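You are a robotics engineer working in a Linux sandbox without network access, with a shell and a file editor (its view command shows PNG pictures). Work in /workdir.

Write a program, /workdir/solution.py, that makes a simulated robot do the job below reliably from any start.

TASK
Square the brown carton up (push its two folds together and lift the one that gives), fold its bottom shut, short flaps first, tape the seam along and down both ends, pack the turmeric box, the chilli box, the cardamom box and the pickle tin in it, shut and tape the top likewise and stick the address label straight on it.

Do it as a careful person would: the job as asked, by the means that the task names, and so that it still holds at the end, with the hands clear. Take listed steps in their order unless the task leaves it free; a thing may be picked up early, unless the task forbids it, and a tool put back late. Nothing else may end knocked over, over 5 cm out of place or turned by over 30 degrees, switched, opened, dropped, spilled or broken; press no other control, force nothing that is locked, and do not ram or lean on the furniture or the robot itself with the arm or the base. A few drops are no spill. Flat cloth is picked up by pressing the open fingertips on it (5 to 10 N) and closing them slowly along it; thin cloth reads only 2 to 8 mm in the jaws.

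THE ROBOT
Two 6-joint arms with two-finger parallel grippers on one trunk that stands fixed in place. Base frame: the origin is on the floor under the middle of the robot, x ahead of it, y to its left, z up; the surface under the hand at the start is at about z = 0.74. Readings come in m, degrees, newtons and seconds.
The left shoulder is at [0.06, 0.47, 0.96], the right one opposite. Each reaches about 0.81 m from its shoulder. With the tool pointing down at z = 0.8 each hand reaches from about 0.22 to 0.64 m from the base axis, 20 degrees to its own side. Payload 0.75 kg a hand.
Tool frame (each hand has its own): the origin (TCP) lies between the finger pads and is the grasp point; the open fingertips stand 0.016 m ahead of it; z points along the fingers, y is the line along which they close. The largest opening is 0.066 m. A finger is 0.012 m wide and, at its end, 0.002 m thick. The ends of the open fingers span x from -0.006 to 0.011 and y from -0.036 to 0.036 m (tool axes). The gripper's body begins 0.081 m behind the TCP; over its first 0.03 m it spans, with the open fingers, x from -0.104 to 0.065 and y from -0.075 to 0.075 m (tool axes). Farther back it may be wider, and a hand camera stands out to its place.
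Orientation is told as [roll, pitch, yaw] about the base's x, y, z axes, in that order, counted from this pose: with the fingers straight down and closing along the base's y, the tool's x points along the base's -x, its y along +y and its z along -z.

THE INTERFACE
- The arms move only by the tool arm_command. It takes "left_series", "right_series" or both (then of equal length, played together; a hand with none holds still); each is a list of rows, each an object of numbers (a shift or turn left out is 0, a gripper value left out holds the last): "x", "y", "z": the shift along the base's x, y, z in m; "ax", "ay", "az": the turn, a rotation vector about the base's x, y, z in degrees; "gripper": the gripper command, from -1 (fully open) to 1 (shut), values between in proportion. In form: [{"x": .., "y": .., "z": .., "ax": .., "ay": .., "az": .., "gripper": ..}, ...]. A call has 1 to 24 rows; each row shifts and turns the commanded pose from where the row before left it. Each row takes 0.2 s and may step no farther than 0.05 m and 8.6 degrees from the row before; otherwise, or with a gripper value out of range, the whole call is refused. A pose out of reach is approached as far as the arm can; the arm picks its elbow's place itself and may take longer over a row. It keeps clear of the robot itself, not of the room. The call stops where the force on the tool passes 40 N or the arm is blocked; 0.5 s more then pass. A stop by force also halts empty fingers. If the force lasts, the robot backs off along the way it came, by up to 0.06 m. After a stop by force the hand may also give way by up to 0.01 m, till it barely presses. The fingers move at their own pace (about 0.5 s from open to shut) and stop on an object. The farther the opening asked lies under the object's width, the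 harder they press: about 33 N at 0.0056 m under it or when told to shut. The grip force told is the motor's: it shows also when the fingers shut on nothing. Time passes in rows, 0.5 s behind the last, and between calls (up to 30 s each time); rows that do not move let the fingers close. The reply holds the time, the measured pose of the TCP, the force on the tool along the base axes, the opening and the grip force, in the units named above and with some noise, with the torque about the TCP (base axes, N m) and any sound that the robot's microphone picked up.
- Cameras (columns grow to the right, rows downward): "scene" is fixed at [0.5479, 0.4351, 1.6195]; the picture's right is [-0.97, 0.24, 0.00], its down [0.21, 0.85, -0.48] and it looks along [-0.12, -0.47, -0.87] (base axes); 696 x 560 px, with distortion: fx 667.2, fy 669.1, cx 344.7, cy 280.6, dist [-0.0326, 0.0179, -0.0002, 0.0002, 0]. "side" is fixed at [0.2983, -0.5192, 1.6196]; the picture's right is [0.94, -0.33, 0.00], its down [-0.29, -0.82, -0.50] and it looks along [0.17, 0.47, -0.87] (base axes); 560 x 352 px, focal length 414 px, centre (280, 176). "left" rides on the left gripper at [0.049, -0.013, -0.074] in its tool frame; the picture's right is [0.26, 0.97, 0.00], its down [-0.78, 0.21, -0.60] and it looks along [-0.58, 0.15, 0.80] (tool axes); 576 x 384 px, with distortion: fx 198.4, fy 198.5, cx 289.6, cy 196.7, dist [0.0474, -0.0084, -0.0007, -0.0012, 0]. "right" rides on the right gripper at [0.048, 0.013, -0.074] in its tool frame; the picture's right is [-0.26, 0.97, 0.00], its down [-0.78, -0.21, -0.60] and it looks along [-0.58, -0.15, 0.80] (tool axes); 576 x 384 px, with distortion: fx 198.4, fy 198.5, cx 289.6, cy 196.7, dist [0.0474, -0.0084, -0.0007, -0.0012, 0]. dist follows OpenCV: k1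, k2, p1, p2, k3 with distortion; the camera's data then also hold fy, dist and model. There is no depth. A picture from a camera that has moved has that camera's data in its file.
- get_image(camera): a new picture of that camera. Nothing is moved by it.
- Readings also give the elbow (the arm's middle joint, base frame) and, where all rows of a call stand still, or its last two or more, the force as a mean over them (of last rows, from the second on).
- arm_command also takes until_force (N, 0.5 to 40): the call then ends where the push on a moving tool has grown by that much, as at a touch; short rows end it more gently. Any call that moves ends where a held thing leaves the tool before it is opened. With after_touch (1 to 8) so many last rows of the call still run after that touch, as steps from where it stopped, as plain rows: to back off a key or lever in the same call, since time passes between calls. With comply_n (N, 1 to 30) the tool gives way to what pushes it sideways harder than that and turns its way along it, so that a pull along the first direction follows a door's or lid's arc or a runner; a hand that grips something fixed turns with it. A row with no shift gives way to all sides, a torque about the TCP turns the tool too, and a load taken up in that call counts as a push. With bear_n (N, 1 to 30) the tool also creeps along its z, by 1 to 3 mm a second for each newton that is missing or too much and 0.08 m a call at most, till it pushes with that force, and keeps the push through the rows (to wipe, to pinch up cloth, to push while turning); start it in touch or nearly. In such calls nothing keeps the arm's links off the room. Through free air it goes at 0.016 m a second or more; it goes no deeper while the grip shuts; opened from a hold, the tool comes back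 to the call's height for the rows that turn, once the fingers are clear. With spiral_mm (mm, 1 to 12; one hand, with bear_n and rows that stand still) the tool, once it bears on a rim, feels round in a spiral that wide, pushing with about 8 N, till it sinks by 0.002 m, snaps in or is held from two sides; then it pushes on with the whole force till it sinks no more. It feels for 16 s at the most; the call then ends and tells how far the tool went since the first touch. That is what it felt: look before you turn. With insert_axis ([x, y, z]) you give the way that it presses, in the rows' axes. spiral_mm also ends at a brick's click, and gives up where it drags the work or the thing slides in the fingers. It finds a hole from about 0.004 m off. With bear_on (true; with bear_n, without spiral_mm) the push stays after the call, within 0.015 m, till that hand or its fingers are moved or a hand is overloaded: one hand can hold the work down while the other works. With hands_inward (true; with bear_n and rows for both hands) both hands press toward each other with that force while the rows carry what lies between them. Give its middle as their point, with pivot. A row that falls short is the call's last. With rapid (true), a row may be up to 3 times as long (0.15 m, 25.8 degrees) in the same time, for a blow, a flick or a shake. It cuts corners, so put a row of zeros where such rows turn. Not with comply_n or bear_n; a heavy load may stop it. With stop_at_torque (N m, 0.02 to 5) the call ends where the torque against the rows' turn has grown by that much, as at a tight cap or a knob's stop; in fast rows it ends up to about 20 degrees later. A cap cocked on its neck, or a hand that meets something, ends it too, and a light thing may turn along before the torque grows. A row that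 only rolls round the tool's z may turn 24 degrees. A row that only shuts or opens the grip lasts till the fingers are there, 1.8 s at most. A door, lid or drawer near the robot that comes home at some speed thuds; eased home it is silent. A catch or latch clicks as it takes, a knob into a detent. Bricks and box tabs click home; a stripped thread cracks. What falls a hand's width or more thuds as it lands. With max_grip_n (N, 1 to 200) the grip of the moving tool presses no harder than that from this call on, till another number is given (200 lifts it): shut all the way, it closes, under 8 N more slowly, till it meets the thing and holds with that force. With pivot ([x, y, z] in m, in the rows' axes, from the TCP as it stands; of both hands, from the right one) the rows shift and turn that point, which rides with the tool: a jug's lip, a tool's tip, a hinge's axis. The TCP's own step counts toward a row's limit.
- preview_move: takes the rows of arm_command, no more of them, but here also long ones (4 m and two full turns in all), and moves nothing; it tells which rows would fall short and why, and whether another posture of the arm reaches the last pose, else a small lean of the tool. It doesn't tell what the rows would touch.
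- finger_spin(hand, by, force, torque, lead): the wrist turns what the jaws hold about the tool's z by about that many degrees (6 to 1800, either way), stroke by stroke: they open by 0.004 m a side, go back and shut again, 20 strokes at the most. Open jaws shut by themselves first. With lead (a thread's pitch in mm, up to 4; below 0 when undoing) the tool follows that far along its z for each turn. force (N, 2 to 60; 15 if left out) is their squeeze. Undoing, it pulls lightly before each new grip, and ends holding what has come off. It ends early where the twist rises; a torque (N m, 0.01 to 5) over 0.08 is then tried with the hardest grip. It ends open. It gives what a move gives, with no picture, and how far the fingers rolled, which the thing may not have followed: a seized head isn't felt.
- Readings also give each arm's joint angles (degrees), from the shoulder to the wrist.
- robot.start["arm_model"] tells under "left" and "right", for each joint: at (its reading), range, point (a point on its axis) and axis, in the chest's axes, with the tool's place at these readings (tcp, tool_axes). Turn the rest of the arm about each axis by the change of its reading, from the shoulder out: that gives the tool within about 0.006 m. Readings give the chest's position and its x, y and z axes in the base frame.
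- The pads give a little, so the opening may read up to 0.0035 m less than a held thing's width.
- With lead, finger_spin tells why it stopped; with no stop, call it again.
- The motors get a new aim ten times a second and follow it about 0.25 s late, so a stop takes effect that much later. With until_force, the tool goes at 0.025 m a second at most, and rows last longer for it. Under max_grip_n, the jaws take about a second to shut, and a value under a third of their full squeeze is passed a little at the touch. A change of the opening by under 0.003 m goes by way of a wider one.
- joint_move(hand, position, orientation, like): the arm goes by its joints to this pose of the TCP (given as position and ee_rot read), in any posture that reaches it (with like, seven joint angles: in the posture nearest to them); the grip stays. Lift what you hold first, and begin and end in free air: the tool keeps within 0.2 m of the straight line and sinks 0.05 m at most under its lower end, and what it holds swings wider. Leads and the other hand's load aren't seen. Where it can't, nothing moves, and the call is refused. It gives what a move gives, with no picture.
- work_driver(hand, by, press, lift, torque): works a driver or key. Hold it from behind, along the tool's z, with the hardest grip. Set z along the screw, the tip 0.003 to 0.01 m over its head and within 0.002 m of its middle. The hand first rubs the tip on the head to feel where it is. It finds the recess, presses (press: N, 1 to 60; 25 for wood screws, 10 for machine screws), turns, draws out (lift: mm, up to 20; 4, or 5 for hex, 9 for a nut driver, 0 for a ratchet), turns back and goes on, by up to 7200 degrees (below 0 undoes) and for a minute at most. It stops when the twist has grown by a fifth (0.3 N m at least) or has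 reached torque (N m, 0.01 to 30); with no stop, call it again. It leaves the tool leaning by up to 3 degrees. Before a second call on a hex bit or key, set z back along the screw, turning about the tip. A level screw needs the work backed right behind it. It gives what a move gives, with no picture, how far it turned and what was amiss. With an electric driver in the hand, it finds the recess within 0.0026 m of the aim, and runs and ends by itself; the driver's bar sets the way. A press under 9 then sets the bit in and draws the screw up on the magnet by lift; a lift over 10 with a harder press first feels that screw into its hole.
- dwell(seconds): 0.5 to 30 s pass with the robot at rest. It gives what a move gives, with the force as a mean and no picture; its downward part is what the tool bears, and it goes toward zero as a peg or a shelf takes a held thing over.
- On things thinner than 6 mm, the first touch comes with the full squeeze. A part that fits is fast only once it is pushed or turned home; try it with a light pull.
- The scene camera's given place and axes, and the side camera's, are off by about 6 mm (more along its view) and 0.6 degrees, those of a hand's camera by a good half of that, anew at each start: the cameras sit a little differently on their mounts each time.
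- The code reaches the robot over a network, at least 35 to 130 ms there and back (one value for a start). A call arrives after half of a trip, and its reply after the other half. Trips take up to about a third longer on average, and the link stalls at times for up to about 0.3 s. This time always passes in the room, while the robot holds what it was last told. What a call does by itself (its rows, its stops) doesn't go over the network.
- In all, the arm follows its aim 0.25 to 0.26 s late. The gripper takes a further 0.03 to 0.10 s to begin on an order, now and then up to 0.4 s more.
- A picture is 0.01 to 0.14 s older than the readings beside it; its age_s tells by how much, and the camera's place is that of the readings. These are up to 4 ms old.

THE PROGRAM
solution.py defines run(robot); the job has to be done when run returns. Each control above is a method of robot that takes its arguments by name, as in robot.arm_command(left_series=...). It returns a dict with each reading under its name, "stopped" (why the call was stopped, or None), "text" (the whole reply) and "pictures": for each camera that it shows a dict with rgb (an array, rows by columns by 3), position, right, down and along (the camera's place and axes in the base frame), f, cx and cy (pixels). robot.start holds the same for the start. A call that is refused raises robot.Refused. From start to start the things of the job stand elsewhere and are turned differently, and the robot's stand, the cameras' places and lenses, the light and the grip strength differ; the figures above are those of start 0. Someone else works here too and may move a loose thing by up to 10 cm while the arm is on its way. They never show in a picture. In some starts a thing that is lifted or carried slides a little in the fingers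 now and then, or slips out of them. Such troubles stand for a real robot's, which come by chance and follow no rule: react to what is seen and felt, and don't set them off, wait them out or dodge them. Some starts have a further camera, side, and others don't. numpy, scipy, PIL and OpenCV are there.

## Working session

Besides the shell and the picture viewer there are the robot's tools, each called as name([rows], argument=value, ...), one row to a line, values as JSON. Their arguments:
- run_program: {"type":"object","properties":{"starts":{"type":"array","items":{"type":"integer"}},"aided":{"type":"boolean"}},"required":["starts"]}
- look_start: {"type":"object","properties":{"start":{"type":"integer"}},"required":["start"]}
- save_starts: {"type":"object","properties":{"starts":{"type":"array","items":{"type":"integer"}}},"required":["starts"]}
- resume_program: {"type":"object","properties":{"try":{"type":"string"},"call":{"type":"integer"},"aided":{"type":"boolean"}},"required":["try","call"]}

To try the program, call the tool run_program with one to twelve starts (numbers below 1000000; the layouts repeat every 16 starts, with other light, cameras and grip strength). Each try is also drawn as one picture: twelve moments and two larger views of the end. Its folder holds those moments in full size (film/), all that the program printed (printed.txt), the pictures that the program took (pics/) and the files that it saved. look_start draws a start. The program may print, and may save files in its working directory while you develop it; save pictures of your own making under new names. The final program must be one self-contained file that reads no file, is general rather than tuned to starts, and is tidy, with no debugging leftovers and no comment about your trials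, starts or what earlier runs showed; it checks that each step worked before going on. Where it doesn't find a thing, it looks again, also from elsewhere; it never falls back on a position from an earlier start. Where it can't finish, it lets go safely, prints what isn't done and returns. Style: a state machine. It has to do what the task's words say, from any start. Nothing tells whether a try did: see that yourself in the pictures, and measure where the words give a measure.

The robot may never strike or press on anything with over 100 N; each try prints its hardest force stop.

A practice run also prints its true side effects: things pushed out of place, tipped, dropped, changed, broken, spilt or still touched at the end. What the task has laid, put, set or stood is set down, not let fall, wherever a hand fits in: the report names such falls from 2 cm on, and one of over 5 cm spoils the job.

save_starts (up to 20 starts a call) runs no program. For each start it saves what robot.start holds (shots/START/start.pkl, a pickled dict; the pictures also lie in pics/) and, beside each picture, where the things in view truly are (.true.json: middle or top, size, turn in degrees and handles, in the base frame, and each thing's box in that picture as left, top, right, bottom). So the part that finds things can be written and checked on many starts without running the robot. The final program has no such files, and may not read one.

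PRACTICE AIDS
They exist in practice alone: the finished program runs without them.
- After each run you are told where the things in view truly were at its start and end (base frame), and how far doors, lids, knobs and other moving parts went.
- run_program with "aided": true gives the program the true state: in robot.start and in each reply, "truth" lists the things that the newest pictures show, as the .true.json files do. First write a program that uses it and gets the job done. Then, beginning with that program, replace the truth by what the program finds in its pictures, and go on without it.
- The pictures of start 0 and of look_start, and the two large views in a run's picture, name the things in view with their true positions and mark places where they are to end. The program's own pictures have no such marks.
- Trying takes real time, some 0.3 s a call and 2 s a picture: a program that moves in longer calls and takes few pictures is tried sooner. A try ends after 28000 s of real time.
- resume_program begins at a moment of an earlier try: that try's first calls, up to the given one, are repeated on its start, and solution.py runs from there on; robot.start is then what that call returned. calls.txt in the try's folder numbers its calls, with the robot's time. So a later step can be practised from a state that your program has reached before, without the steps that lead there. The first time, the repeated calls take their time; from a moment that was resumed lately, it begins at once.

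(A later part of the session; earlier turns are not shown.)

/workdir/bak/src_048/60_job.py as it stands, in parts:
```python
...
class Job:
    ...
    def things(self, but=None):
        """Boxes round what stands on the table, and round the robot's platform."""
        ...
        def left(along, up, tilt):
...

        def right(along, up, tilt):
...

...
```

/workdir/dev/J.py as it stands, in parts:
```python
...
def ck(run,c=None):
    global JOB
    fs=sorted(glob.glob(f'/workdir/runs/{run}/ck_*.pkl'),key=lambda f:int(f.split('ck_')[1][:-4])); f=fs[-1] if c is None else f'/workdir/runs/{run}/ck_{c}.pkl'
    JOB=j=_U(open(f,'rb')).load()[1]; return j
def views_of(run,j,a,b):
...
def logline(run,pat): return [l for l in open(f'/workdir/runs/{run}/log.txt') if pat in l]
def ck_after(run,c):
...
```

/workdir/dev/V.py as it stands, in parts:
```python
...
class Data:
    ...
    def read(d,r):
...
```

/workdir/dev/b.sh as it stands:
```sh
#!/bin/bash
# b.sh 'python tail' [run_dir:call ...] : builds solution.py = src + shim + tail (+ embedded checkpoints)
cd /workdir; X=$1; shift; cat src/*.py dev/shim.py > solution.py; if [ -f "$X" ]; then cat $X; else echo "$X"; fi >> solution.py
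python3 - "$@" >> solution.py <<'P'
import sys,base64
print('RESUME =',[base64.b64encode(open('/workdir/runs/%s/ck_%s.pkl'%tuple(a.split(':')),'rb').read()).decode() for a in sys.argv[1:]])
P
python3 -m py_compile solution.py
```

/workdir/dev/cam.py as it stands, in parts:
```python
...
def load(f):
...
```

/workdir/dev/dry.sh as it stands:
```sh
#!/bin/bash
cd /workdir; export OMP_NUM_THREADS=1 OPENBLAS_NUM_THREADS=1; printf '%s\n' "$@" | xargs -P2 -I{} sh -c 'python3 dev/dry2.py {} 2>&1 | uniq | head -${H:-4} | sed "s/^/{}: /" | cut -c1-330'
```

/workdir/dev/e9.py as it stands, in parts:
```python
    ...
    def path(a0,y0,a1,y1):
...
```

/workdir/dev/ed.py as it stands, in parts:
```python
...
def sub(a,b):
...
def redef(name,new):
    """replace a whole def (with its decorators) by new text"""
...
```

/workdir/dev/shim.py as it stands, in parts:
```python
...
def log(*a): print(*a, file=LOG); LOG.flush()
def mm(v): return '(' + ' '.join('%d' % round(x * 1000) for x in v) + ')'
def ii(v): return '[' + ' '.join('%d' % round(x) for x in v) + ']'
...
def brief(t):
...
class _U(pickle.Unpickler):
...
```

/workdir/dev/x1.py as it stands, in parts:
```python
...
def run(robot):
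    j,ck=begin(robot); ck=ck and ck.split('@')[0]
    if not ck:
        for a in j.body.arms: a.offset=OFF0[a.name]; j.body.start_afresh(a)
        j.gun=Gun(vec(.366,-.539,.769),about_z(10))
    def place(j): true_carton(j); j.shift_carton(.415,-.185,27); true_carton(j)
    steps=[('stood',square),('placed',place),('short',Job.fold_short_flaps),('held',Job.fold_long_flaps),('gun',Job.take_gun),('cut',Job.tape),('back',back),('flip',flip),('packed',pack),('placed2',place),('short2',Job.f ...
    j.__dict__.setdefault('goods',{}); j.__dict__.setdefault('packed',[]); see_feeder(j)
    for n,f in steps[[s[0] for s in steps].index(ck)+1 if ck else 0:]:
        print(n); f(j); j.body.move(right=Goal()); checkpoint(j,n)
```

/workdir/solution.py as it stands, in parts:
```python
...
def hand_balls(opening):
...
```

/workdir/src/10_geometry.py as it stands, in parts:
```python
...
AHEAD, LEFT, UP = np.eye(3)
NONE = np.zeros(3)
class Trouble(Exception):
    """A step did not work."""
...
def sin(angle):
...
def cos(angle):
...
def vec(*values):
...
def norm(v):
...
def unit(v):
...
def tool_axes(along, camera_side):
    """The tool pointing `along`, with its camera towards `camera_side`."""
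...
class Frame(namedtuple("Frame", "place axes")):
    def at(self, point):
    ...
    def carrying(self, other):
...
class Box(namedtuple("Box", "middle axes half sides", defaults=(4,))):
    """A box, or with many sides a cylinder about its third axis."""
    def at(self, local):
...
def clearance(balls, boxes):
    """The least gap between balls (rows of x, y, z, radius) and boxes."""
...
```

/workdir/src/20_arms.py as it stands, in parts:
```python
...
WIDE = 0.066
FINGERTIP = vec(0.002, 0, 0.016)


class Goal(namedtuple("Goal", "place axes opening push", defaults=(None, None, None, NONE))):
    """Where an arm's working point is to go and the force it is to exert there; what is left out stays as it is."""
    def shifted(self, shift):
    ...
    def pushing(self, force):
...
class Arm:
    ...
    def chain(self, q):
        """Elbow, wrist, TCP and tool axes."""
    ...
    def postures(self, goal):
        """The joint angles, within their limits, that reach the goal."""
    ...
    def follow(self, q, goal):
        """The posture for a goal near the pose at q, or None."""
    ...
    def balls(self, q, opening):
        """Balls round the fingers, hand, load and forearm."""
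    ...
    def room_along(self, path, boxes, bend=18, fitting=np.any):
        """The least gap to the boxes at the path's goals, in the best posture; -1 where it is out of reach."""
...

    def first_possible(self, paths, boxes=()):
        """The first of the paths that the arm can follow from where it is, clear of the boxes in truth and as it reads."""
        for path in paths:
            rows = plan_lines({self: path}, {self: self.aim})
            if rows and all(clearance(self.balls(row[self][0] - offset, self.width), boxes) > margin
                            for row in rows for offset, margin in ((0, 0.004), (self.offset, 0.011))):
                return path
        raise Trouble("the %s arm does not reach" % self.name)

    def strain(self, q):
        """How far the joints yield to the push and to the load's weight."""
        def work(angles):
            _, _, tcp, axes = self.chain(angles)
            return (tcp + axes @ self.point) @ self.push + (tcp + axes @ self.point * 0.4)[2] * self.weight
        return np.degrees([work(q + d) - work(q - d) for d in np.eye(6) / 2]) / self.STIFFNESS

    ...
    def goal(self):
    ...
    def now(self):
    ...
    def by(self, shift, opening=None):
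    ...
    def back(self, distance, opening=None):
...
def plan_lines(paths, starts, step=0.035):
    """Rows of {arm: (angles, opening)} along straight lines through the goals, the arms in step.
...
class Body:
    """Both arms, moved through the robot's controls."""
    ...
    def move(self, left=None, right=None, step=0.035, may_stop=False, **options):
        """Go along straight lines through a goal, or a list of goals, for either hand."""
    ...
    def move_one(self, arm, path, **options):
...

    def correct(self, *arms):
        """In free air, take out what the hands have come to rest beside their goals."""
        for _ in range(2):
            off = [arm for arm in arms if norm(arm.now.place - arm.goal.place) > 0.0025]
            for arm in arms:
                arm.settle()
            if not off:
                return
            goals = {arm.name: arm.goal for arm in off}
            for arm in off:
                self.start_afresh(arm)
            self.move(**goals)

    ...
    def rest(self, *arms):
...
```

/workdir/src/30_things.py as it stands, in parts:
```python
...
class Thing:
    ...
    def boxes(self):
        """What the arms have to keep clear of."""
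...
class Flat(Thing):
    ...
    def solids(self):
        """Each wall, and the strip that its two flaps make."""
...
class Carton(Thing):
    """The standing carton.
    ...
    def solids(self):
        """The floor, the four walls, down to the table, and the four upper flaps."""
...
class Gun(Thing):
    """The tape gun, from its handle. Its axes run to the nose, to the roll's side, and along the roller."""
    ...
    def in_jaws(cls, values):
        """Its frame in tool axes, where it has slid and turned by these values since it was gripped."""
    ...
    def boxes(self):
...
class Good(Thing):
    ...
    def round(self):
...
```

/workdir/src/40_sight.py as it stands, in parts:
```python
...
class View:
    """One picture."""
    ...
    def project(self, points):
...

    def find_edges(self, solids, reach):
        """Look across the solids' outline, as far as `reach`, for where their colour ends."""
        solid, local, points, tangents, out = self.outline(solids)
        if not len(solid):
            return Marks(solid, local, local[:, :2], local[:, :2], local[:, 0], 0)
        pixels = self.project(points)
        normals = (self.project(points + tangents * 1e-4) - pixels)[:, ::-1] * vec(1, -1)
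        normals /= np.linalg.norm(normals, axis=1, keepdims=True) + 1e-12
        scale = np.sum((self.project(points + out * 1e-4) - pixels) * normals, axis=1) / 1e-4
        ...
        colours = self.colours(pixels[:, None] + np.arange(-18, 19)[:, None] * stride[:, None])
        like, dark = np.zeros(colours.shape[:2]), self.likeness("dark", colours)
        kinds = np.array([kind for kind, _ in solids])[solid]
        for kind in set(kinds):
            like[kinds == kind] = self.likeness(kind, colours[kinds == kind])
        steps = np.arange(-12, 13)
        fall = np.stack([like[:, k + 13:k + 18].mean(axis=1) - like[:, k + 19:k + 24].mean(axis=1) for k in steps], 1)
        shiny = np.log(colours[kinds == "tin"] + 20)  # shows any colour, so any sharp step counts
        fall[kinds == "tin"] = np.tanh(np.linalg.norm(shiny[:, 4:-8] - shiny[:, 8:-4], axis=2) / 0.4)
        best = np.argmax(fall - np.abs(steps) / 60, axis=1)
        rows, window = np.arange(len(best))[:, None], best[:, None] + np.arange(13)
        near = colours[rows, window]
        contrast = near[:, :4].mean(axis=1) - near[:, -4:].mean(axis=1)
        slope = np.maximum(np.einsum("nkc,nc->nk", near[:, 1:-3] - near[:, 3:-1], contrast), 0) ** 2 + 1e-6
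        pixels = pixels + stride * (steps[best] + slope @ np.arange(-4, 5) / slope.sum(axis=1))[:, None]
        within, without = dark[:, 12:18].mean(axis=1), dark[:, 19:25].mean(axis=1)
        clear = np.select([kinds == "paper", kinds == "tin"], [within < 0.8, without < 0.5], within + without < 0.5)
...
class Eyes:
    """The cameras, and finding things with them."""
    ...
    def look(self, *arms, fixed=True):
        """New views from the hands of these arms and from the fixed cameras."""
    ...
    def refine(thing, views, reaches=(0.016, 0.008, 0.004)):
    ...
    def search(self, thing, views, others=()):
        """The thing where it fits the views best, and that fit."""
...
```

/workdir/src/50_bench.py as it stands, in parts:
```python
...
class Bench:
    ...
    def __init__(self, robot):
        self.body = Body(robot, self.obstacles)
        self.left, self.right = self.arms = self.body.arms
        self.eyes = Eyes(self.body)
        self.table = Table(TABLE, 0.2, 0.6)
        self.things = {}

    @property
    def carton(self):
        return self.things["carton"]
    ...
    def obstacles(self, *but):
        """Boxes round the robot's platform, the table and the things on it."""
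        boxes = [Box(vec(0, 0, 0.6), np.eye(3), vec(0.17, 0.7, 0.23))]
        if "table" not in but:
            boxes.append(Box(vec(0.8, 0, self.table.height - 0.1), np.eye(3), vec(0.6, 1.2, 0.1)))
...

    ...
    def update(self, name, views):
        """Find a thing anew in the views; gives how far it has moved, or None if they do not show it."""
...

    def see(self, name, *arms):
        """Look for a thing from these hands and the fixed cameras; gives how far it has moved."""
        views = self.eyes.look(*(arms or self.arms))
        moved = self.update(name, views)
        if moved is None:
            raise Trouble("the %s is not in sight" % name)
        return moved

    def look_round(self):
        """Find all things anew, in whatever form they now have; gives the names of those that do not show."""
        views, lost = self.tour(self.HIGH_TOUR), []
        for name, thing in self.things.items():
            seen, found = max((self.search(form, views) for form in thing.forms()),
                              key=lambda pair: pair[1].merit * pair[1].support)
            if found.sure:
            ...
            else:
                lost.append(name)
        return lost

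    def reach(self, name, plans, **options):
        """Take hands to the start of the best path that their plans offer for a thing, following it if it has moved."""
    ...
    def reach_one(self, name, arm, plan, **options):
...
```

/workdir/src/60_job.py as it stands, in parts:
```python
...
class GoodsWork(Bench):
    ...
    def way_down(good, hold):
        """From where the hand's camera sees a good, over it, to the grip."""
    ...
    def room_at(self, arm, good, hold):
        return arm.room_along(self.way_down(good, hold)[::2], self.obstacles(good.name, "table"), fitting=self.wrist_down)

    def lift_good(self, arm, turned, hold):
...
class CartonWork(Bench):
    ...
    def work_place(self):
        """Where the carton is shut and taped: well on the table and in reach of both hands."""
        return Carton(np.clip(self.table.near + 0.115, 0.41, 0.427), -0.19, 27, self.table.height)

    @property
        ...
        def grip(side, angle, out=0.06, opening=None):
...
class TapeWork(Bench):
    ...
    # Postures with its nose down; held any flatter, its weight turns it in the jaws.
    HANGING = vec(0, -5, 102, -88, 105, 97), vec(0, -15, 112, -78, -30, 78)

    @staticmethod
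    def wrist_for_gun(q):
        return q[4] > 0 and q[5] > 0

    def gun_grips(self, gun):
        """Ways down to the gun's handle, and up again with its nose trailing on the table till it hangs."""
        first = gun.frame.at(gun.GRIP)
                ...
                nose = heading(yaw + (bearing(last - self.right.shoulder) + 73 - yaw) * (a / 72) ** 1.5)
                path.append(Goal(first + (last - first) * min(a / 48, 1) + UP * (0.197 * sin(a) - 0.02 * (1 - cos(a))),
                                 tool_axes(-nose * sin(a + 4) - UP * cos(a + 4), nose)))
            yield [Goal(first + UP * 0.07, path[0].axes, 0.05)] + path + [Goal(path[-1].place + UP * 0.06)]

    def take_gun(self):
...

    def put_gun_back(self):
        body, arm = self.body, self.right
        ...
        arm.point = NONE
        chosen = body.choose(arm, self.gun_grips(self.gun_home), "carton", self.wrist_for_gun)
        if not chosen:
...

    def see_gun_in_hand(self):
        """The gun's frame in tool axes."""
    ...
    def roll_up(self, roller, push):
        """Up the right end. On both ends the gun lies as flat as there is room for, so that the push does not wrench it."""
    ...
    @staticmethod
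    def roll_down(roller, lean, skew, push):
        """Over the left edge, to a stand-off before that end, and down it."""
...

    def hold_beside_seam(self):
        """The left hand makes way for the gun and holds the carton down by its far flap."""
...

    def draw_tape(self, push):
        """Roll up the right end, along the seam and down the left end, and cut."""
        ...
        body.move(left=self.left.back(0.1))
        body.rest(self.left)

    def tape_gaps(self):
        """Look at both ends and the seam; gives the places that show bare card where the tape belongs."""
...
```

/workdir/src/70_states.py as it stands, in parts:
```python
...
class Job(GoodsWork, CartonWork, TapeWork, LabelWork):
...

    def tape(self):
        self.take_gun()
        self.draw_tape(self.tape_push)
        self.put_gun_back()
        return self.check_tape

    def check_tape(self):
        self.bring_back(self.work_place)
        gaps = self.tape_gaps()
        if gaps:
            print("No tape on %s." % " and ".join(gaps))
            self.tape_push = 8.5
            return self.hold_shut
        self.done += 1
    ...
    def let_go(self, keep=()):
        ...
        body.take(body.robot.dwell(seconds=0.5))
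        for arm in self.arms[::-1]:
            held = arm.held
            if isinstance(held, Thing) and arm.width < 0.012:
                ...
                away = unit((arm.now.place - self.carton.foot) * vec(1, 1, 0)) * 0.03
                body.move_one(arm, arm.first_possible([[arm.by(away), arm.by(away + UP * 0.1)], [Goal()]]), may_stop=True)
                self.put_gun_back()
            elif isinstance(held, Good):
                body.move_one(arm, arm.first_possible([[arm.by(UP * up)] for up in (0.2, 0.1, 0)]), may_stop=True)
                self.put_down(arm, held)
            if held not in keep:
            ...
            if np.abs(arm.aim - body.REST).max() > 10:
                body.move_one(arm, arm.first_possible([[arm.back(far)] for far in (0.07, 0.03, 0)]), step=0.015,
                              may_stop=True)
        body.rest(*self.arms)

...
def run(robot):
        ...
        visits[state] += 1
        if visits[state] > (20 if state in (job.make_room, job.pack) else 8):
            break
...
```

```bash
cd /workdir; sed -n 150,306p src/40_sight.py | grep -v '^$' | awk '/def calibrate/{skip=1} /def find_table/{skip=1} /def (search|guesses|refine|look|grid)\(/{skip=0} !skip' | head -110; grep -A8 "XX" runs/059_start40/log.txt | grep "see\|==" | cut -c1-150; cat > /tmp/t.py <<'E'
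exec(open('/workdir/dev/J.py').read())
ims=[]
for run,a,b in (('059_start15',356,358),('059_start40',105,108)):
    j=ck_after(run,b); V=views_of(run,j,a,b)
    for v in V:
        if run.endswith('15'):
            p=v.project(j.things['pickle tin'].foot+UP*.02).astype(int); r=90 if v.camera.arm else 45
            im=cv2.getRectSubPix(v.rgb,(2*r,2*r),tuple(map(float,p)))
        else: im=v.rgb
        ims.append(cv2.resize(im,(300,240)))
while len(ims)%4: ims.append(ims[0]*0)
cv2.imwrite('/workdir/v/a.png',np.vstack([np.hstack(ims[i:i+4]) for i in range(0,len(ims),4)])[...,::-1])
E
python3 /tmp/t.py
```

```text
        slope = np.maximum(np.einsum("nkc,nc->nk", near[:, 1:-3] - near[:, 3:-1], contrast), 0) ** 2 + 1e-6
        pixels = pixels + stride * (steps[best] + slope @ np.arange(-4, 5) / slope.sum(axis=1))[:, None]
        within, without = dark[:, 12:18].mean(axis=1), dark[:, 19:25].mean(axis=1)
        clear = np.select([kinds == "paper", kinds == "tin"], [within < 0.8, without < 0.5], within + without < 0.5)
        good = (fall[rows[:, 0], best] > 0.4) & self.holds(pixels)
        good &= (kinds == "paper") | (dark[rows, window[:, 8:]].mean(axis=1) < 0.4)
        return Marks(solid[good], local[good], pixels[good], normals[good], np.hypot(0.5, scale[good] * 0.0008),
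                     int(np.sum(clear | good)))
    def misfit(self, solids, marks):
        """How far the solids' outline lies from the marks, in standard errors."""
        middles, spans = (np.array(column)[marks.solid] for column in zip(*[(s.middle, s.axes * s.half) for _, s in solids]))
        pixels = self.project(middles + np.einsum("nij,nj->ni", spans, marks.local))
        return np.sum((pixels - marks.pixels) * marks.normals, axis=1) / marks.sigma
class Fit(namedtuple("Fit", "values doubt support count")):
    """Values with their standard errors; the share of the outline in plain view, and the points, that lie on edges."""
    @property
    def merit(self):
        return self.count * self.support
    @property
    def sure(self):
        return self.support > (0.35 if self.count > 120 else 0.5) and self.count >= 20 and self.doubt[:2].max() < 0.003
def fit(build, start, spread, views, reaches, guess=None):
    """Adjust the values that `build` makes coloured solids from, till their outlines lie on edges in the views."""
    start, spread = np.asarray(start, float), np.asarray(spread, float)
    moved = np.zeros(len(start)) if guess is None else (guess - start) / spread
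    for reach in reaches:
        solids = build(start + moved * spread)
        marks = [view.find_edges(solids, reach) for view in views]
        def misfit(change):
            changed = build(start + (moved + change) * spread)
            return np.concatenate([view.misfit(changed, m) for view, m in zip(views, marks)])
        errors, change = misfit(0), np.zeros(len(start))
        slopes = np.column_stack([(misfit(d) - errors) / 0.01 for d in np.eye(len(start)) * 0.01])
        for tolerance in np.geomspace(reach / 0.0015, max(1.5, reach / 0.008), 6):
            weights = 0.15 / (1 + ((errors + slopes @ change) / tolerance) ** 2) ** 2
            normal = (slopes.T * weights) @ slopes + np.eye(len(start))
            change = -np.linalg.solve(normal, (slopes.T * weights) @ errors + moved)
        moved += change
    count = int(np.sum(np.abs(errors + slopes @ change) < 2.5))
    return Fit(start + moved * spread, np.sqrt(np.diag(np.linalg.inv(normal))) * spread,
               count / (sum(m.tried for m in marks) + 5), count)
class Eyes:
    """The cameras, and finding things with them."""
    CELL = 0.004  # of the maps that are searched
    def __init__(self, body):
        self.body = body
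        arms = {arm.name: arm for arm in body.arms}
        self.cameras = {name: Camera(name, arms.get(name))
                        for name in sorted({"scene", *arms, *body.robot.start["pictures"]})}
    def look(self, *arms, fixed=True):
        """New views from the hands of these arms and from the fixed cameras."""
        return [View(camera, self.body.robot.get_image(camera=name)["pictures"][name])
                for name, camera in self.cameras.items() if (camera.arm in arms if camera.arm else fixed)]
    def balance(self, views, points):
        for camera in self.cameras.values():
            camera.balance(views, points)
    def grid(self, area, height):
        x, y = np.meshgrid(*[np.arange(low, high, self.CELL) for low, high in area])
        return np.dstack([x, y, np.full(x.shape, height)])
    @staticmethod
    def overlay(views, points, kind):
        """What the views agree on at a grid of points: a colour, and edges as numbers of twice their slope's angle."""
        colour, edges, plain, held = 0, 0, 0.3, 0.5
        for view in views:
            colours, inside = view.colours(view.project(points)), view.shows(points)
            weight = inside * (1 if kind in ("tin", "paper") else 1 - view.likeness("dark", colours))
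            down, across = np.gradient(np.log(colours + 20), axis=(0, 1))
            edge = np.sum((across + 1j * down) ** 2, axis=2)
            colour, plain = colour + weight * view.likeness(kind, colours), plain + weight
            edges, held = edges + inside * edge / (np.abs(edge) + 0.01), held + inside
        return colour / plain - 0.3 * ramp(plain, 0.3, 1), edges / held
    def guesses(self, thing, views, others=()):
        """Where the views, laid over each other at the thing's height, show its colour and outline; best first."""
        kind, patch = thing.patch()
        points = self.grid(thing.AREA, patch.middle[2] + (0 if kind == "card" else patch.half[2]))
        colour, edges = self.overlay(views, points, kind)
        free = np.all([box.distance(points) > 0.01 for box in others] + [points[..., 0] > 0], axis=0)
        reach = self.CELL * (norm(patch.half[:2]) // self.CELL + 3)
        near, found = self.grid([(-reach, reach + 1e-6)] * 2, 0), []
        for yaw in thing.YAWS:
            turned = replace(thing, x=0, y=0, yaw=yaw)
            patch = turned.patch()[1]
            face = ramp(-patch._replace(middle=NONE, half=patch.half + UP).distance(near), -self.CELL, self.CELL)
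            down, across = np.gradient(face)
            rim = (across + 1j * down) ** 2
            score = free * (cv2.filter2D(colour, -1, face / face.sum()) / 2 + (
                cv2.filter2D(edges.real, -1, rim.real) + cv2.filter2D(edges.imag, -1, rim.imag)) / np.abs(rim).sum())
            x, y, _ = points[np.unravel_index(score.argmax(), score.shape)] - patch.middle
            found.append((score.max(), replace(turned, x=x, y=y)))
        return [guess for _, guess in sorted(found, key=lambda item: -item[0])]
    @staticmethod
    def refine(thing, views, reaches=(0.016, 0.008, 0.004)):
        found = fit(lambda values: thing.with_values(values).solids(), thing.values, thing.spread, views, reaches)
        return thing.with_values(found.values), found
    def search(self, thing, views, others=()):
        """The thing where it fits the views best, and that fit."""
        near, found = self.refine(thing, views)
        if found.sure and found.support > 0.75:
            return near, found
        fits = [self.refine(guess, views, (0.03, 0.016, 0.008, 0.004))
                for guess in [thing] + self.guesses(thing, views, others)[:7]]
        far, best = max(fits, key=lambda pair: pair[1].merit)
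        if best.merit < 1.1 * found.merit:
            return near, found
        return replace(far, yaw=thing.yaw + wrap(far.yaw - thing.yaw, 180)), best
  XX Trouble('the carton is not in sight') ['square_up:1925', 'bend_square:1493', 'see:1206']
== recover call 108 t 176.4 cpu 16
== judge_opening call 134 t 209.2 cpu 43
== make_room call 134 t 209.2 cpu 43[ WARN:0@2.075] global loadsave.cpp:1063 imwrite_ Unsupported depth image for selected encoder is fallbacked to CV_8U.
```

View /workdir/v/a.png

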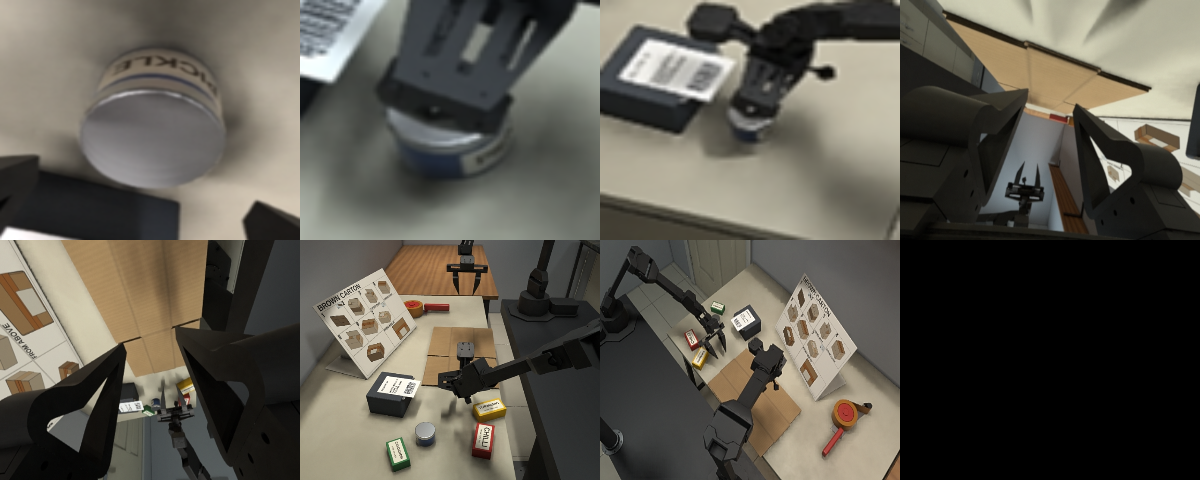

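```bash
cd /workdir; cat > /tmp/t.py <<'E'
import sys
exec(open('/workdir/dev/J.py').read())
import inspect,textwrap,re
src=open('/workdir/src/40_sight.py').read(); a=src.index('    def find_edges'); b=src.index('    def misfit'); base=textwrap.dedent(src[a:b])
old='shiny[:, 4:-8] - shiny[:, 8:-4], axis=2) / 0.4)'
cases=[]
for d in sorted(glob.glob('/workdir/runs/05[79]_start*')):
    run=d.split('/')[-1]
    for l in logline(run,' pickle tin '):
        if l.startswith('  see'): cases.append((run,int(l.split()[1])))
res={}
for run,c in cases:
    cs=sorted(int(f.split('ck_')[1][:-4]) for f in glob.glob(f'/workdir/runs/{run}/ck_*.pkl')); j=ck(run,max(k for k in cs if k<c)); V=views_of(run,j,c-len(j.eyes.cameras)+2,c); t=j.things['pickle tin']
    for name,new in (('old',old),('b6/.4','shiny[:, 3:-9] - shiny[:, 9:-3], axis=2) / 0.4)'),('b4/.28',old.replace('0.4','0.28')),('b6/.3','shiny[:, 3:-9] - shiny[:, 9:-3], axis=2) / 0.3)')):
        ns={}; exec(base.replace(old,new),globals(),ns); View.find_edges=ns['find_edges']
        s,f=j.search(t,V); ghost=max(Eyes.refine(replace(t,x=t.x+dx,y=t.y+dy),V)[1].support for dx,dy in ((.07,0),(-.07,0),(0,.07),(0,-.07)))
        res.setdefault(name,[]).append((f.support,norm(s.foot-t.foot),ghost,f.sure))
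for n,r in res.items():
    r=np.array(r); print(n,len(r),'sup',np.sort(r[:,0])[:7].round(2),'moved',np.sort(r[:,1])[-3:].round(4),'mean %.4f'%r[:,1].mean(),'ghost',np.sort(r[:,2])[-4:].round(2),'unsure',int((r[:,3]==0).sum()))
E
python3 /tmp/t.py; cat > /tmp/t2.py <<'E'
exec(open('/workdir/dev/J.py').read())
j=ck('059_start11',526); a=j.right; print(a.aim.round(), a.offset.round(1), a.point)
print(logline('059_start11','see_gun')[-1])
g=a.held; jaws=g.in_jaws(np.zeros(6)); r=partial(j.roller,jaws)
for gl in [a.by(j.carton.along*.003), r(0.14, -0.038, 38), r(0.16, -0.05, 14), r(0.19, -0.055, 14), r(0.195, 0.06, 20)]:
    print([q.round() for q in a.postures(gl)])
E
python3 /tmp/t2.py
```

```text
old 35 sup [0.27 0.28 0.46 0.55 0.57 0.62 0.62] moved [0.0045 0.0049 0.0055] mean 0.0019 ghost [0.34 0.36 0.38 0.51] unsure 3
b6/.4 35 sup [0.34 0.39 0.44 0.55 0.6  0.64 0.64] moved [0.0049 0.0055 0.0091] mean 0.0021 ghost [0.4  0.41 0.47 0.57] unsure 3
b4/.28 35 sup [0.34 0.35 0.54 0.55 0.58 0.63 0.65] moved [0.0055 0.0068 0.0084] mean 0.0023 ghost [0.41 0.42 0.46 0.56] unsure 2
b6/.3 35 sup [0.38 0.48 0.51 0.57 0.6  0.64 0.66] moved [0.0048 0.0055 0.0068] mean 0.0020 ghost [0.46 0.49 0.53 0.62] unsure 2
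[  87.   65.   51.   93.  -83. -140.] [ 0.9 -0.  -0.2 -1.2  1.  -2.3] [0.1863 0.0298 0.0672]
  see_gun_in_hand 504 ('(186 30 67)', '[-1 -24 -1]') cpu 0.1
Traceback (most recent call last):
  File "/tmp/t2.py", line 6, in <module>
    print([q.round() for q in a.postures(gl)])
                              ~~~~~~~~~~^^^^
  File "/workdir/src/20_arms.py", line 59, in postures
    wrist = goal.place - goal.axes @ (self.point + UP * self.HAND) - self.shoulder
                         ~~~~~~~~~~^~~~~~~~~~~~~~~~~~~~~~~~~~~~~~~
ValueError: matmul: Input operand 0 does not have enough dimensions (has 0, gufunc core with signature (n?,k),(k,m?)->(n?,m?) requires 1)
```

```bash
cd /workdir; cat > /tmp/t2.py <<'E'
exec(open('/workdir/dev/J.py').read())
j=ck('059_start11',528); a=j.right; b=j.body; L=j.left
def rooms(q):
    m=a.balls(q,a.width); t=L.balls(L.aim,L.width); g=np.linalg.norm(m[:,None,:3]-t[:,:3],axis=2)-m[:,3:]-t[:,3]
    return mm([clearance(m,j.obstacles()[:1]),clearance(m,j.carton.boxes()),g.min()-.015])
for up in (0,.03,.06,.1,.13,.22):
    q=a.follow(a.aim,a.goal.shifted(UP*up)); print(up,q is not None and (ii(q),rooms(q)))
E
python3 /tmp/t2.py; grep -h see_gun runs/05[79]_start*/log.txt | sed "s/.*'\[//;s/\]'.*//" | awk '{print $2}' | sort -n | uniq -c | tr -s ' \n' ' '; grep "take_gun.*| r" runs/059_start11/log.txt | cut -c1-110
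```

```text
0 ('[87 65 51 93 -83 -140]', '(6 24 28)')
0.03 ('[87 61 52 93 -83 -142]', '(27 24 29)')
0.06 ('[87 58 52 93 -83 -145]', '(55 34 10)')
0.1 ('[87 54 51 94 -83 -149]', '(94 60 -10)')
0.13 ('[87 52 50 94 -84 -153]', '(123 84 -18)')
0.22 ('[87 50 37 96 -85 -168]', '(206 165 25)')
 1 -24 1 -15 4 -3 5 -2 3 -1 6 0 7 1 5 2 12 3 7 4 4 5 3 6 6 7 2 8    m 174 take_gun:1678 | r (409 -531 763) e(-2 -3 0) F[1 -1 4] w50.5 q5=39 T-0.01
   m 175 take_gun:1679 | r (409 -531 762) e(-2 -2 0) F[3 -1 8] w21.7 q5=39 T-0.01
   m 176 take_gun:1685 | r (395 -552 994) e(5 -2 -2) F[1 -1 -9] w21.7 q5=113 T0.12
   m 494 take_gun:1678 | r (403 -529 760) e(-4 0 -3) F[1 0 2] w49.3 q5=39 T-0.03
   m 495 take_gun:1679 | r (402 -530 759) e(-4 -1 -4) F[3 -1 5] w20.8 q5=38 T-0.11
   m 496 take_gun:1685 | r (392 -553 992) e(2 -3 -4) F[1 0 -10] w20.3 q5=113 T0.11
```

```bash
cd /workdir; cat > /tmp/e.py <<'E'
exec(open('/workdir/dev/ed.py').read())
redef('roll_down','''
    @staticmethod
    def roll_down(roller, lean, skew, push):
        """Over the left edge to a stand-off, onto that end, down it, and away over the blade."""
        over = [roller(0.124, 0.018, 8, 2, -8), roller(0.14, 0.02, 14, 2), roller(0.162, 0.02, 25)]
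        roller = partial(roller, skew=skew)
        low = roller(0.136, max(-0.016 - lean / 3100, -0.043), lean, -push, -1.5)
        return over + [roller(0.162, 0.002, 50), roller(0.149, -0.011, lean), roller(0.136, -0.011, lean, -push, -1),
                       low, low.pushing(NONE), roller(0.14, -0.038, 38), roller(0.16, -0.05, 14),
                       roller(0.19, -0.055, 14), roller(0.195, 0.06, 20, skew=0)]
''')
redef('draw_tape','''
    def draw_tape(self, jaws, push):
        """Roll up the right end, along the seam and down the left end, and cut."""
        body, c, arm = self.body, self.carton, self.right
        arm.point, roller = jaws.at(Gun.ROLLER), partial(self.roller, jaws)
        self.reach_one("carton", arm, lambda: [self.roll_up(roller, push)])
        for harder in (0, 2.5):
            body.heard = ""
            body.move(right=self.roll_up(roller, push + harder), step=0.005)
            if "rip" in body.heard:
                break
            body.move(right=arm.by(-c.along * 0.035))
        else:
            raise Trouble("the tape does not take on the right end")
        body.move(right=[roller(-0.12, 0.034, 8), roller(-0.106, 0.032, 8)])
        body.correct(arm)
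        body.move(right=[roller(-0.106, 0.018, 8), roller(-0.103, 0.018, 8, 1, -9)], step=0.005)
        top = arm.now.place[2] - c.rim
        if top < 0.006:
            raise Trouble("the roller slid off the edge")
        body.move(right=[roller(along, top, 7, 1, -4.5 - push) for along in (-0.1, -0.015)], step=0.008)
        self.hold_beside_seam()
        body.move(right=roller(0.1, top, 7, 1, -4.5 - push), step=0.008)
        way = arm.first_possible([self.roll_down(roller, *slant, push) for slant in self.SLANTS], self.obstacles("carton"))
        body.move(right=way[:5], step=0.006)
        body.correct(arm)
        body.move(self.left.goal.pushing(self.left.push + c.along * 3), way[5], step=0.004)
        body.move(right=way[6], step=0.005)
        body.move(right=way[7:], step=0.012)
        c.flaps[:] = 90
        body.move(left=self.left.back(0.1))
        body.rest(self.left)
''')
sub('''    HANGING = vec(0, -5, 102, -88, 105, 97), vec(0, -15, 112, -78, -30, 78)
''','''    HANGING = vec(0, -5, 102, -88, 105, 97), vec(0, -15, 112, -78, -30, 78)
    # Its lean and skew on the left end, where the hand comes near the robot's platform; the flattest first.
    SLANTS = (92, 0), (86, 0), (86, 8), (80, 0), (80, 8), (78, 14), (72, 8), (72, 14), (66, 14), (54, 8)
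''')
sub('''        return Carton(np.clip(self.table.near + 0.115, 0.41, 0.427), -0.19, 27, self.table.height)
''','''        upright = isinstance(self.carton, Carton) and self.carton.upright
        return Carton(0.436 if upright else np.clip(self.table.near + 0.115, 0.41, 0.427), -0.19, 27, self.table.height)
''')
sub('''        return arm.room_along(self.way_down(good, hold)[::2], self.obstacles(good.name, "table"), fitting=self.wrist_down)
''','''        first, _, grip = self.way_down(good, hold)
        beyond = grip.shifted(unit(grip.place - arm.shoulder) * 0.005 - UP * 0.003)
        if not any(map(self.wrist_down, arm.postures(beyond))):
            return -1
        return arm.room_along([first, grip], self.obstacles(good.name, "table"), fitting=self.wrist_down)
''')
redef('Bench.see','''
    def see(self, name, *arms):
        """Look for a thing from these hands and the fixed cameras; gives how far it has moved.

        One that does not show from here even after a look round has found it is taken to lie as found.
        """
        moved = self.update(name, self.eyes.look(*(arms or self.arms)))
        if name == self.missed:
            self.missed = None
        elif moved is None:
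            self.missed = name
            raise Trouble("the %s is not in sight" % name)
        return moved or 0.0
''')
sub('''        self.things = {}

''','''        self.things = {}
        self.missed = None  # the thing that a close look did not show

''')
sub('''                lost.append(name)
        return lost''','''                lost.append(name)
        if self.missed in lost:
            self.missed = None
        return lost''')
sub('''    def gun_grips(self, gun):
        """Ways down to the gun's handle, and up again with its nose trailing on the table till it hangs."""''',
'''    def gun_grips(self, gun, droop=0.0):
        """Ways down to the gun's handle, and up again with its nose trailing on the table till it hangs."""''')
sub('''                path.append(Goal(first + (last - first) * min(a / 48, 1) + UP * (0.197 * sin(a) - 0.02 * (1 - cos(a))),
                                 tool_axes(-nose * sin(a + 4) - UP * cos(a + 4), nose)))''',
'''                tilt = a + 4 - droop * a / 72
                path.append(Goal(first + (last - first) * min(a / 48, 1) + UP * (0.197 * sin(a) - 0.02 * (1 - cos(a))),
                                 tool_axes(-nose * sin(tilt) - UP * cos(tilt), nose)))''')
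sub('''    def put_gun_back(self):''','''    def put_gun_back(self, droop=0.0):''')
sub('''self.gun_grips(self.gun_home), "carton"''','''self.gun_grips(self.gun_home, droop), "carton"''')
redef('Job.tape','''
    def tape(self):
        self.take_gun()
        jaws = self.see_gun_in_hand()
        droop = np.degrees(np.arcsin(jaws.axes[2, 0]))
        if abs(droop) > 16:
            print("The tape gun has turned in the jaws.")
            self.put_gun_back(droop)
            return self.tape
        self.draw_tape(jaws, self.tape_push)
        self.put_gun_back()
        return self.check_tape
''')
sub('''        for arm in self.arms[::-1]:
            held = arm.held''','''        for arm in self.arms if self.right.held else self.arms[::-1]:
            held = arm.held''')
sub('''                body.move_one(arm, arm.first_possible([[arm.by(away), arm.by(away + UP * 0.1)], [Goal()]]), may_stop=True)
''','''                body.rest(self.left)
                body.retreat(arm, [arm.by(away), arm.by(away + UP * 0.1)], [arm.by(UP * 0.1)])
''')
sub('''                body.move_one(arm, arm.first_possible([[arm.by(UP * up)] for up in (0.2, 0.1, 0)]), may_stop=True)
''','''                body.retreat(arm, [arm.by(UP * 0.2)], [arm.by(UP * 0.1)])
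''')
sub('''                body.move_one(arm, arm.first_possible([[arm.back(far)] for far in (0.07, 0.03, 0)]), step=0.015,
                              may_stop=True)
''','''                body.retreat(arm, [arm.back(0.07)], [arm.back(0.03)])
''')
sub('''    def correct(self, *arms):''','''    def retreat(self, arm, *paths):
        """Follow the first of these paths that is in reach, as far as it goes."""
        self.move_one(arm, arm.first_possible([*paths, [arm.by(NONE)]]), step=0.015, may_stop=True)

    def correct(self, *arms):''')
sub("else 8):","else 12 if state == job.recover else 8):")
E
python3 /tmp/e.py; cat >> dev/mock.py <<'E'
_play = Body.play
def _play2(b, rows, **k):
    gap = 1
    for row in rows[::2]:
        m, t = [a.balls(row[a][0] if a in row else a.aim, a.width) for a in b.arms]; gap = min(gap, (np.linalg.norm(m[:, None, :3] - t[:, :3], axis=2) - m[:, 3:] - t[:, 3]).min())
    if gap < .025: log('  near', caller().split(':')[0], int(gap * 1000))
    return _play(b, rows, **k)
Body.play = _play2
_caller = caller
def caller(): return next((f'{f.name}:{f.lineno}' for f in traceback.extract_stack()[::-1] if f.name not in ('_play2', 'caller', 'new', '_', '<lambda>', 'move', 'move_one', 'move_both', 'reach', 'reach_one', 'reach_both', '<dictcomp>', 'see', 'approach', '<listcomp>')), '')
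E
dev/b.sh "STOP = lambda j,n,k: (n=='recover' and k>3) or j.body.time>1300 or (n=='tape' and k>4)"; rm -rf /tmp/dry/*; H=3 dev/dry.sh $(seq 64 79) | grep -v "dry ok\|halted\|is done" | cut -c1-175; grep -h " way " /tmp/dry/*/log.txt | tr -d '\n' | sed 's/way//g'; grep -h "  near" /tmp/dry/*/log.txt | sort -k2,2 -k3n | awk '!s[$2]++'
```

```text
   1   4   0   4   0   4   1   4   0   4   0   4   0   4   0   5   0   4   1   5   0   4   0   4   1   4   0   4   0   4   1   5  near draw_tape -31
  near stick_label -26
```

```bash
cd /workdir; grep -A1 "  near draw" /tmp/dry/6[45]/log.txt | grep -v "^--" | cut -d/ -f4- | cut -c1-70 | paste - - ; grep -n "right=way\[\|way\[5\]" solution.py | cut -c1-60; cat > /tmp/t2.py <<'E'
exec(open('/workdir/dev/J.py').read())
j=ck('059_start11',526); a=j.right; b=j.body; L=j.left; jaws=Gun.in_jaws(np.zeros(6)); a.point=jaws.at(Gun.ROLLER); r=partial(j.roller,jaws)
for lean,skew in ((92,0),(86,0),(80,0),(80,8),(74,0),(72,14),(50,0),(25,0),(8,0)):
    for g in (r(.149,-.011,lean,skew=skew),):
        q=[q for q in a.postures(g) if q[4]<0][0]; m=a.balls(q,.022); t=L.balls(L.aim,L.width); d=np.linalg.norm(m[:,None,:3]-t[:,:3],axis=2)-m[:,3:]-t[:,3]; i,k=np.unravel_index(d.argmin(),d.shape)
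        print(lean,skew,int(d.min()*1000),i,k,len(hand_balls(.02)),ii(q))
E
python3 /tmp/t2.py
```

```text
64/log.txt:  near draw_tape 23	64/log.txt-  heard 183 rip
64/log.txt:  near draw_tape 24	64/log.txt-  heard 184 rip
64/log.txt:  near draw_tape 24	64/log.txt-  heard 186 rip
64/log.txt:  near draw_tape 10	64/log.txt-  heard 187 rip
64/log.txt:  near draw_tape 22	64/log.txt-  heard 432 rip
64/log.txt:  near draw_tape -1	64/log.txt-  heard 433 rip
64/log.txt:  near draw_tape -2	64/log.txt-  heard 434 rip
64/log.txt:  near draw_tape -4	64/log.txt-  heard 435 rip
64/log.txt:  near draw_tape -19	64/log.txt-  heard 436 rip
65/log.txt:  near draw_tape 23	65/log.txt-  heard 193 rip
65/log.txt:  near draw_tape 24	65/log.txt-  heard 194 rip
65/log.txt:  near draw_tape 11	65/log.txt-  heard 197 rip
65/log.txt:  near draw_tape 22	65/log.txt-  heard 456 rip
65/log.txt:  near draw_tape -1	65/log.txt-  heard 457 rip
65/log.txt:  near draw_tape -2	65/log.txt-  heard 458 rip
65/log.txt:  near draw_tape -4	65/log.txt-  heard 459 rip
65/log.txt:  near draw_tape -19	65/log.txt-  heard 460 rip
1575:        self.body.move(right=way[1:], step=0.008)
1795:        body.move(right=way[:5], step=0.006)
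1797:        body.move(self.left.goal.pushing(self.left.push
1798:        body.move(right=way[6], step=0.005)
1799:        body.move(right=way[7:], step=0.012)
92 0 29 28 18 26 [86 59 75 68 -69 -134]
86 0 24 28 18 26 [86 56 78 69 -69 -129]
80 0 19 28 18 26 [85 52 80 69 -68 -123]
80 8 10 28 18 26 [84 50 79 76 -61 -130]
74 0 16 28 18 26 [85 49 83 68 -68 -118]
72 14 -3 28 18 26 [82 44 80 83 -55 -129]
50 0 14 28 18 26 [82 35 96 66 -65 -94]
25 0 28 28 22 26 [76 22 111 61 -62 -65]
8 0 28 28 16 26 [70 15 120 54 -60 -42]
```

```bash
cd /workdir; cat > /tmp/e.py <<'E'
exec(open('/workdir/dev/ed.py').read())
redef('roll_down','''
    @staticmethod
    def roll_down(roller, lean, skew, push):
        """Over the left edge to a stand-off, onto that end, down it, and away over the blade."""
        skewed = partial(roller, skew=skew)
        low = skewed(0.136, max(-0.016 - lean / 3100, -0.043), lean, -push, -1.5)
        return [roller(0.124, 0.018, 8, 2, -8), roller(0.14, 0.02, 14, 2), roller(0.162, 0.02, 25), roller(0.162, 0.002, 50),
                skewed(0.149, -0.011, lean), skewed(0.136, -0.011, lean, -push, -1), low, low.pushing(NONE),
                roller(0.14, -0.038, 38), roller(0.16, -0.05, 14), roller(0.19, -0.055, 14), roller(0.195, 0.06, 20)]
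''')
E
python3 /tmp/e.py; cat >> dev/mock.py <<'E'
def _play2(b, rows, **k):
    gap = 1
    for row in rows[::2]:
        qs = [row[a][0] if a in row else a.aim for a in b.arms]; R = b.right; load = R.load
        if isinstance(R.held, Gun): R.load = load[[0, 1, 3]]
        m, t = [a.balls(q, a.width) for a, q in zip(b.arms, qs)]; R.load = load; gap = min(gap, (np.linalg.norm(m[:, None, :3] - t[:, :3], axis=2) - m[:, 3:] - t[:, 3]).min())
        if isinstance(R.held, Gun): gap = min(gap, clearance(m, [R.held.solids(Frame(*R.chain(qs[1])[2:]).carrying(Gun.in_jaws(np.zeros(6))))[2][1]]))
    if gap < .025: log('  near', caller().split(':')[0], int(gap * 1000))
    return _play(b, rows, **k)
Body.play = _play2
E
dev/b.sh "STOP = lambda j,n,k: (n=='recover' and k>3) or j.body.time>1300 or (n=='tape' and k>4)"; rm -rf /tmp/dry/*; H=3 dev/dry.sh $(seq 80 95) | grep -v "dry ok\|halted\|is done" | cut -c1-175; grep -h " way " /tmp/dry/*/log.txt | tr -d '\n' | sed 's/way//g'; grep -h "  near" /tmp/dry/*/log.txt | sort -k2,2 -k3n | awk 's[$2]++<4'
```

```text
94: Trouble in tape: the right arm does not reach.
   1   4   0   4   1   6   1   4   0   4   0   4   1   4   0   4   1   4   0   4   0   4   1   4   1   4   0   4   1   0   4  near draw_tape 9
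  near draw_tape 9
  near draw_tape 9
  near draw_tape 9
  near let_go 23
  near retreat 19
  near stick_label -26
  near stick_label -25
  near stick_label -14
  near stick_label -14
```

```bash
cd /workdir; cat > /tmp/t2.py <<'E'
exec(open('/workdir/dev/J.py').read())
L=[l for l in open('/tmp/dry/94/log.txt') if l.startswith('== recover')][0]; j=_U(open('/tmp/dry/94/ck_%s.pkl'%L.split()[3],'rb')).load()[1]
a=j.right; jaws=Gun.in_jaws(vec(0,0,0,0,2,0)); r=partial(j.roller,jaws); print(brief(j.carton),j.carton.upright,brief(j.things['feeder']),a.offset.round(1))
for g in j.roll_down(r,80,8,6.5):
    print([(ii(q),mm([clearance(a.balls(q-o,.022),B) for B in (j.obstacles()[:1],j.obstacles()[1:2],j.things['feeder'].boxes()) for o in (0,a.offset)])) for q in a.postures(g) if q[4]<0])
E
python3 /tmp/t2.py
```

```text
Carton (436 -190) yaw 27.0 corner 90.0 flaps [89 91 85 85] True Feeder (624 56) yaw -28.8 [ 0.6 -0.1 -0.3 -2.7 -4.5  0.9]
[('[63 10 122 45 -55 -40]', '(180 178 101 82 184 195)')]
[('[68 13 117 51 -56 -50]', '(180 171 104 84 184 194)')]
[('[74 20 108 58 -58 -67]', '(173 162 104 85 187 195)')]
[('[80 34 96 62 -62 -93]', '(102 92 86 67 184 188)')]
[('[82 48 83 70 -58 -125]', '(24 19 69 50 178 169)')]
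[('[81 46 87 68 -58 -123]', '(30 25 69 49 174 165)')]
[('[81 51 85 66 -59 -119]', '(19 14 38 19 164 157)')]
[('[81 51 85 66 -59 -119]', '(19 14 38 19 164 157)')]
[('[75 31 107 55 -64 -71]', '(99 94 47 27 177 172)')]
[('[70 25 116 49 -64 -42]', '(109 108 34 14 170 169)')]
[('[73 28 111 52 -65 -45]', '(103 102 29 9 170 168)')]
[('[76 17 102 64 -55 -72]', '(174 157 144 126 204 208)')]
```

```bash
cd /workdir; cat > /tmp/e.py <<'E'
exec(open('/workdir/dev/ed.py').read())
redef('Arm.first_possible','''
    def first_possible(self, paths, boxes=()):
        """The first of the paths that the arm can follow from where it is, clear of any boxes.

        The robot keeps off its platform by the angles that it reads, so there those count too.
        """
        def clear(q):
            return (clearance(self.balls(q, self.width), boxes) > 0.004
                    and clearance(self.balls(q - self.offset, self.width), [PLATFORM]) > 0.011)
        for path in paths:
            rows = plan_lines({self: path}, {self: self.aim})
            if rows and (not boxes or all(clear(row[self][0]) for row in rows)):
                return path
        raise Trouble("the %s arm does not reach" % self.name)
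''')
sub('''FINGERTIP = vec(0.002, 0, 0.016)
''','''FINGERTIP = vec(0.002, 0, 0.016)
PLATFORM = Box(vec(0, 0, 0.6), np.eye(3), vec(0.17, 0.7, 0.23))
''')
sub("boxes = [Box(vec(0, 0, 0.6), np.eye(3), vec(0.17, 0.7, 0.23))]","boxes = [PLATFORM]")
E
python3 /tmp/e.py; dev/b.sh "STOP = lambda j,n,k: (n=='recover' and k>3) or j.body.time>1400 or (n=='tape' and k>4)"; rm -rf /tmp/dry/*; H=3 dev/dry.sh 94 $(seq 96 110) | grep -v "dry ok\|halted\|is done" | cut -c1-175; grep -h " way " /tmp/dry/*/log.txt | tr -d '\n' | sed 's/way//g'; cp -r src bak/src_060
```

```text
   0   4   0   4   0   4   2   5   0   4   0   4   1   4   0   4   1   5   0   4   0   4   1   4   1   4   1   4   1   4   1   4
```

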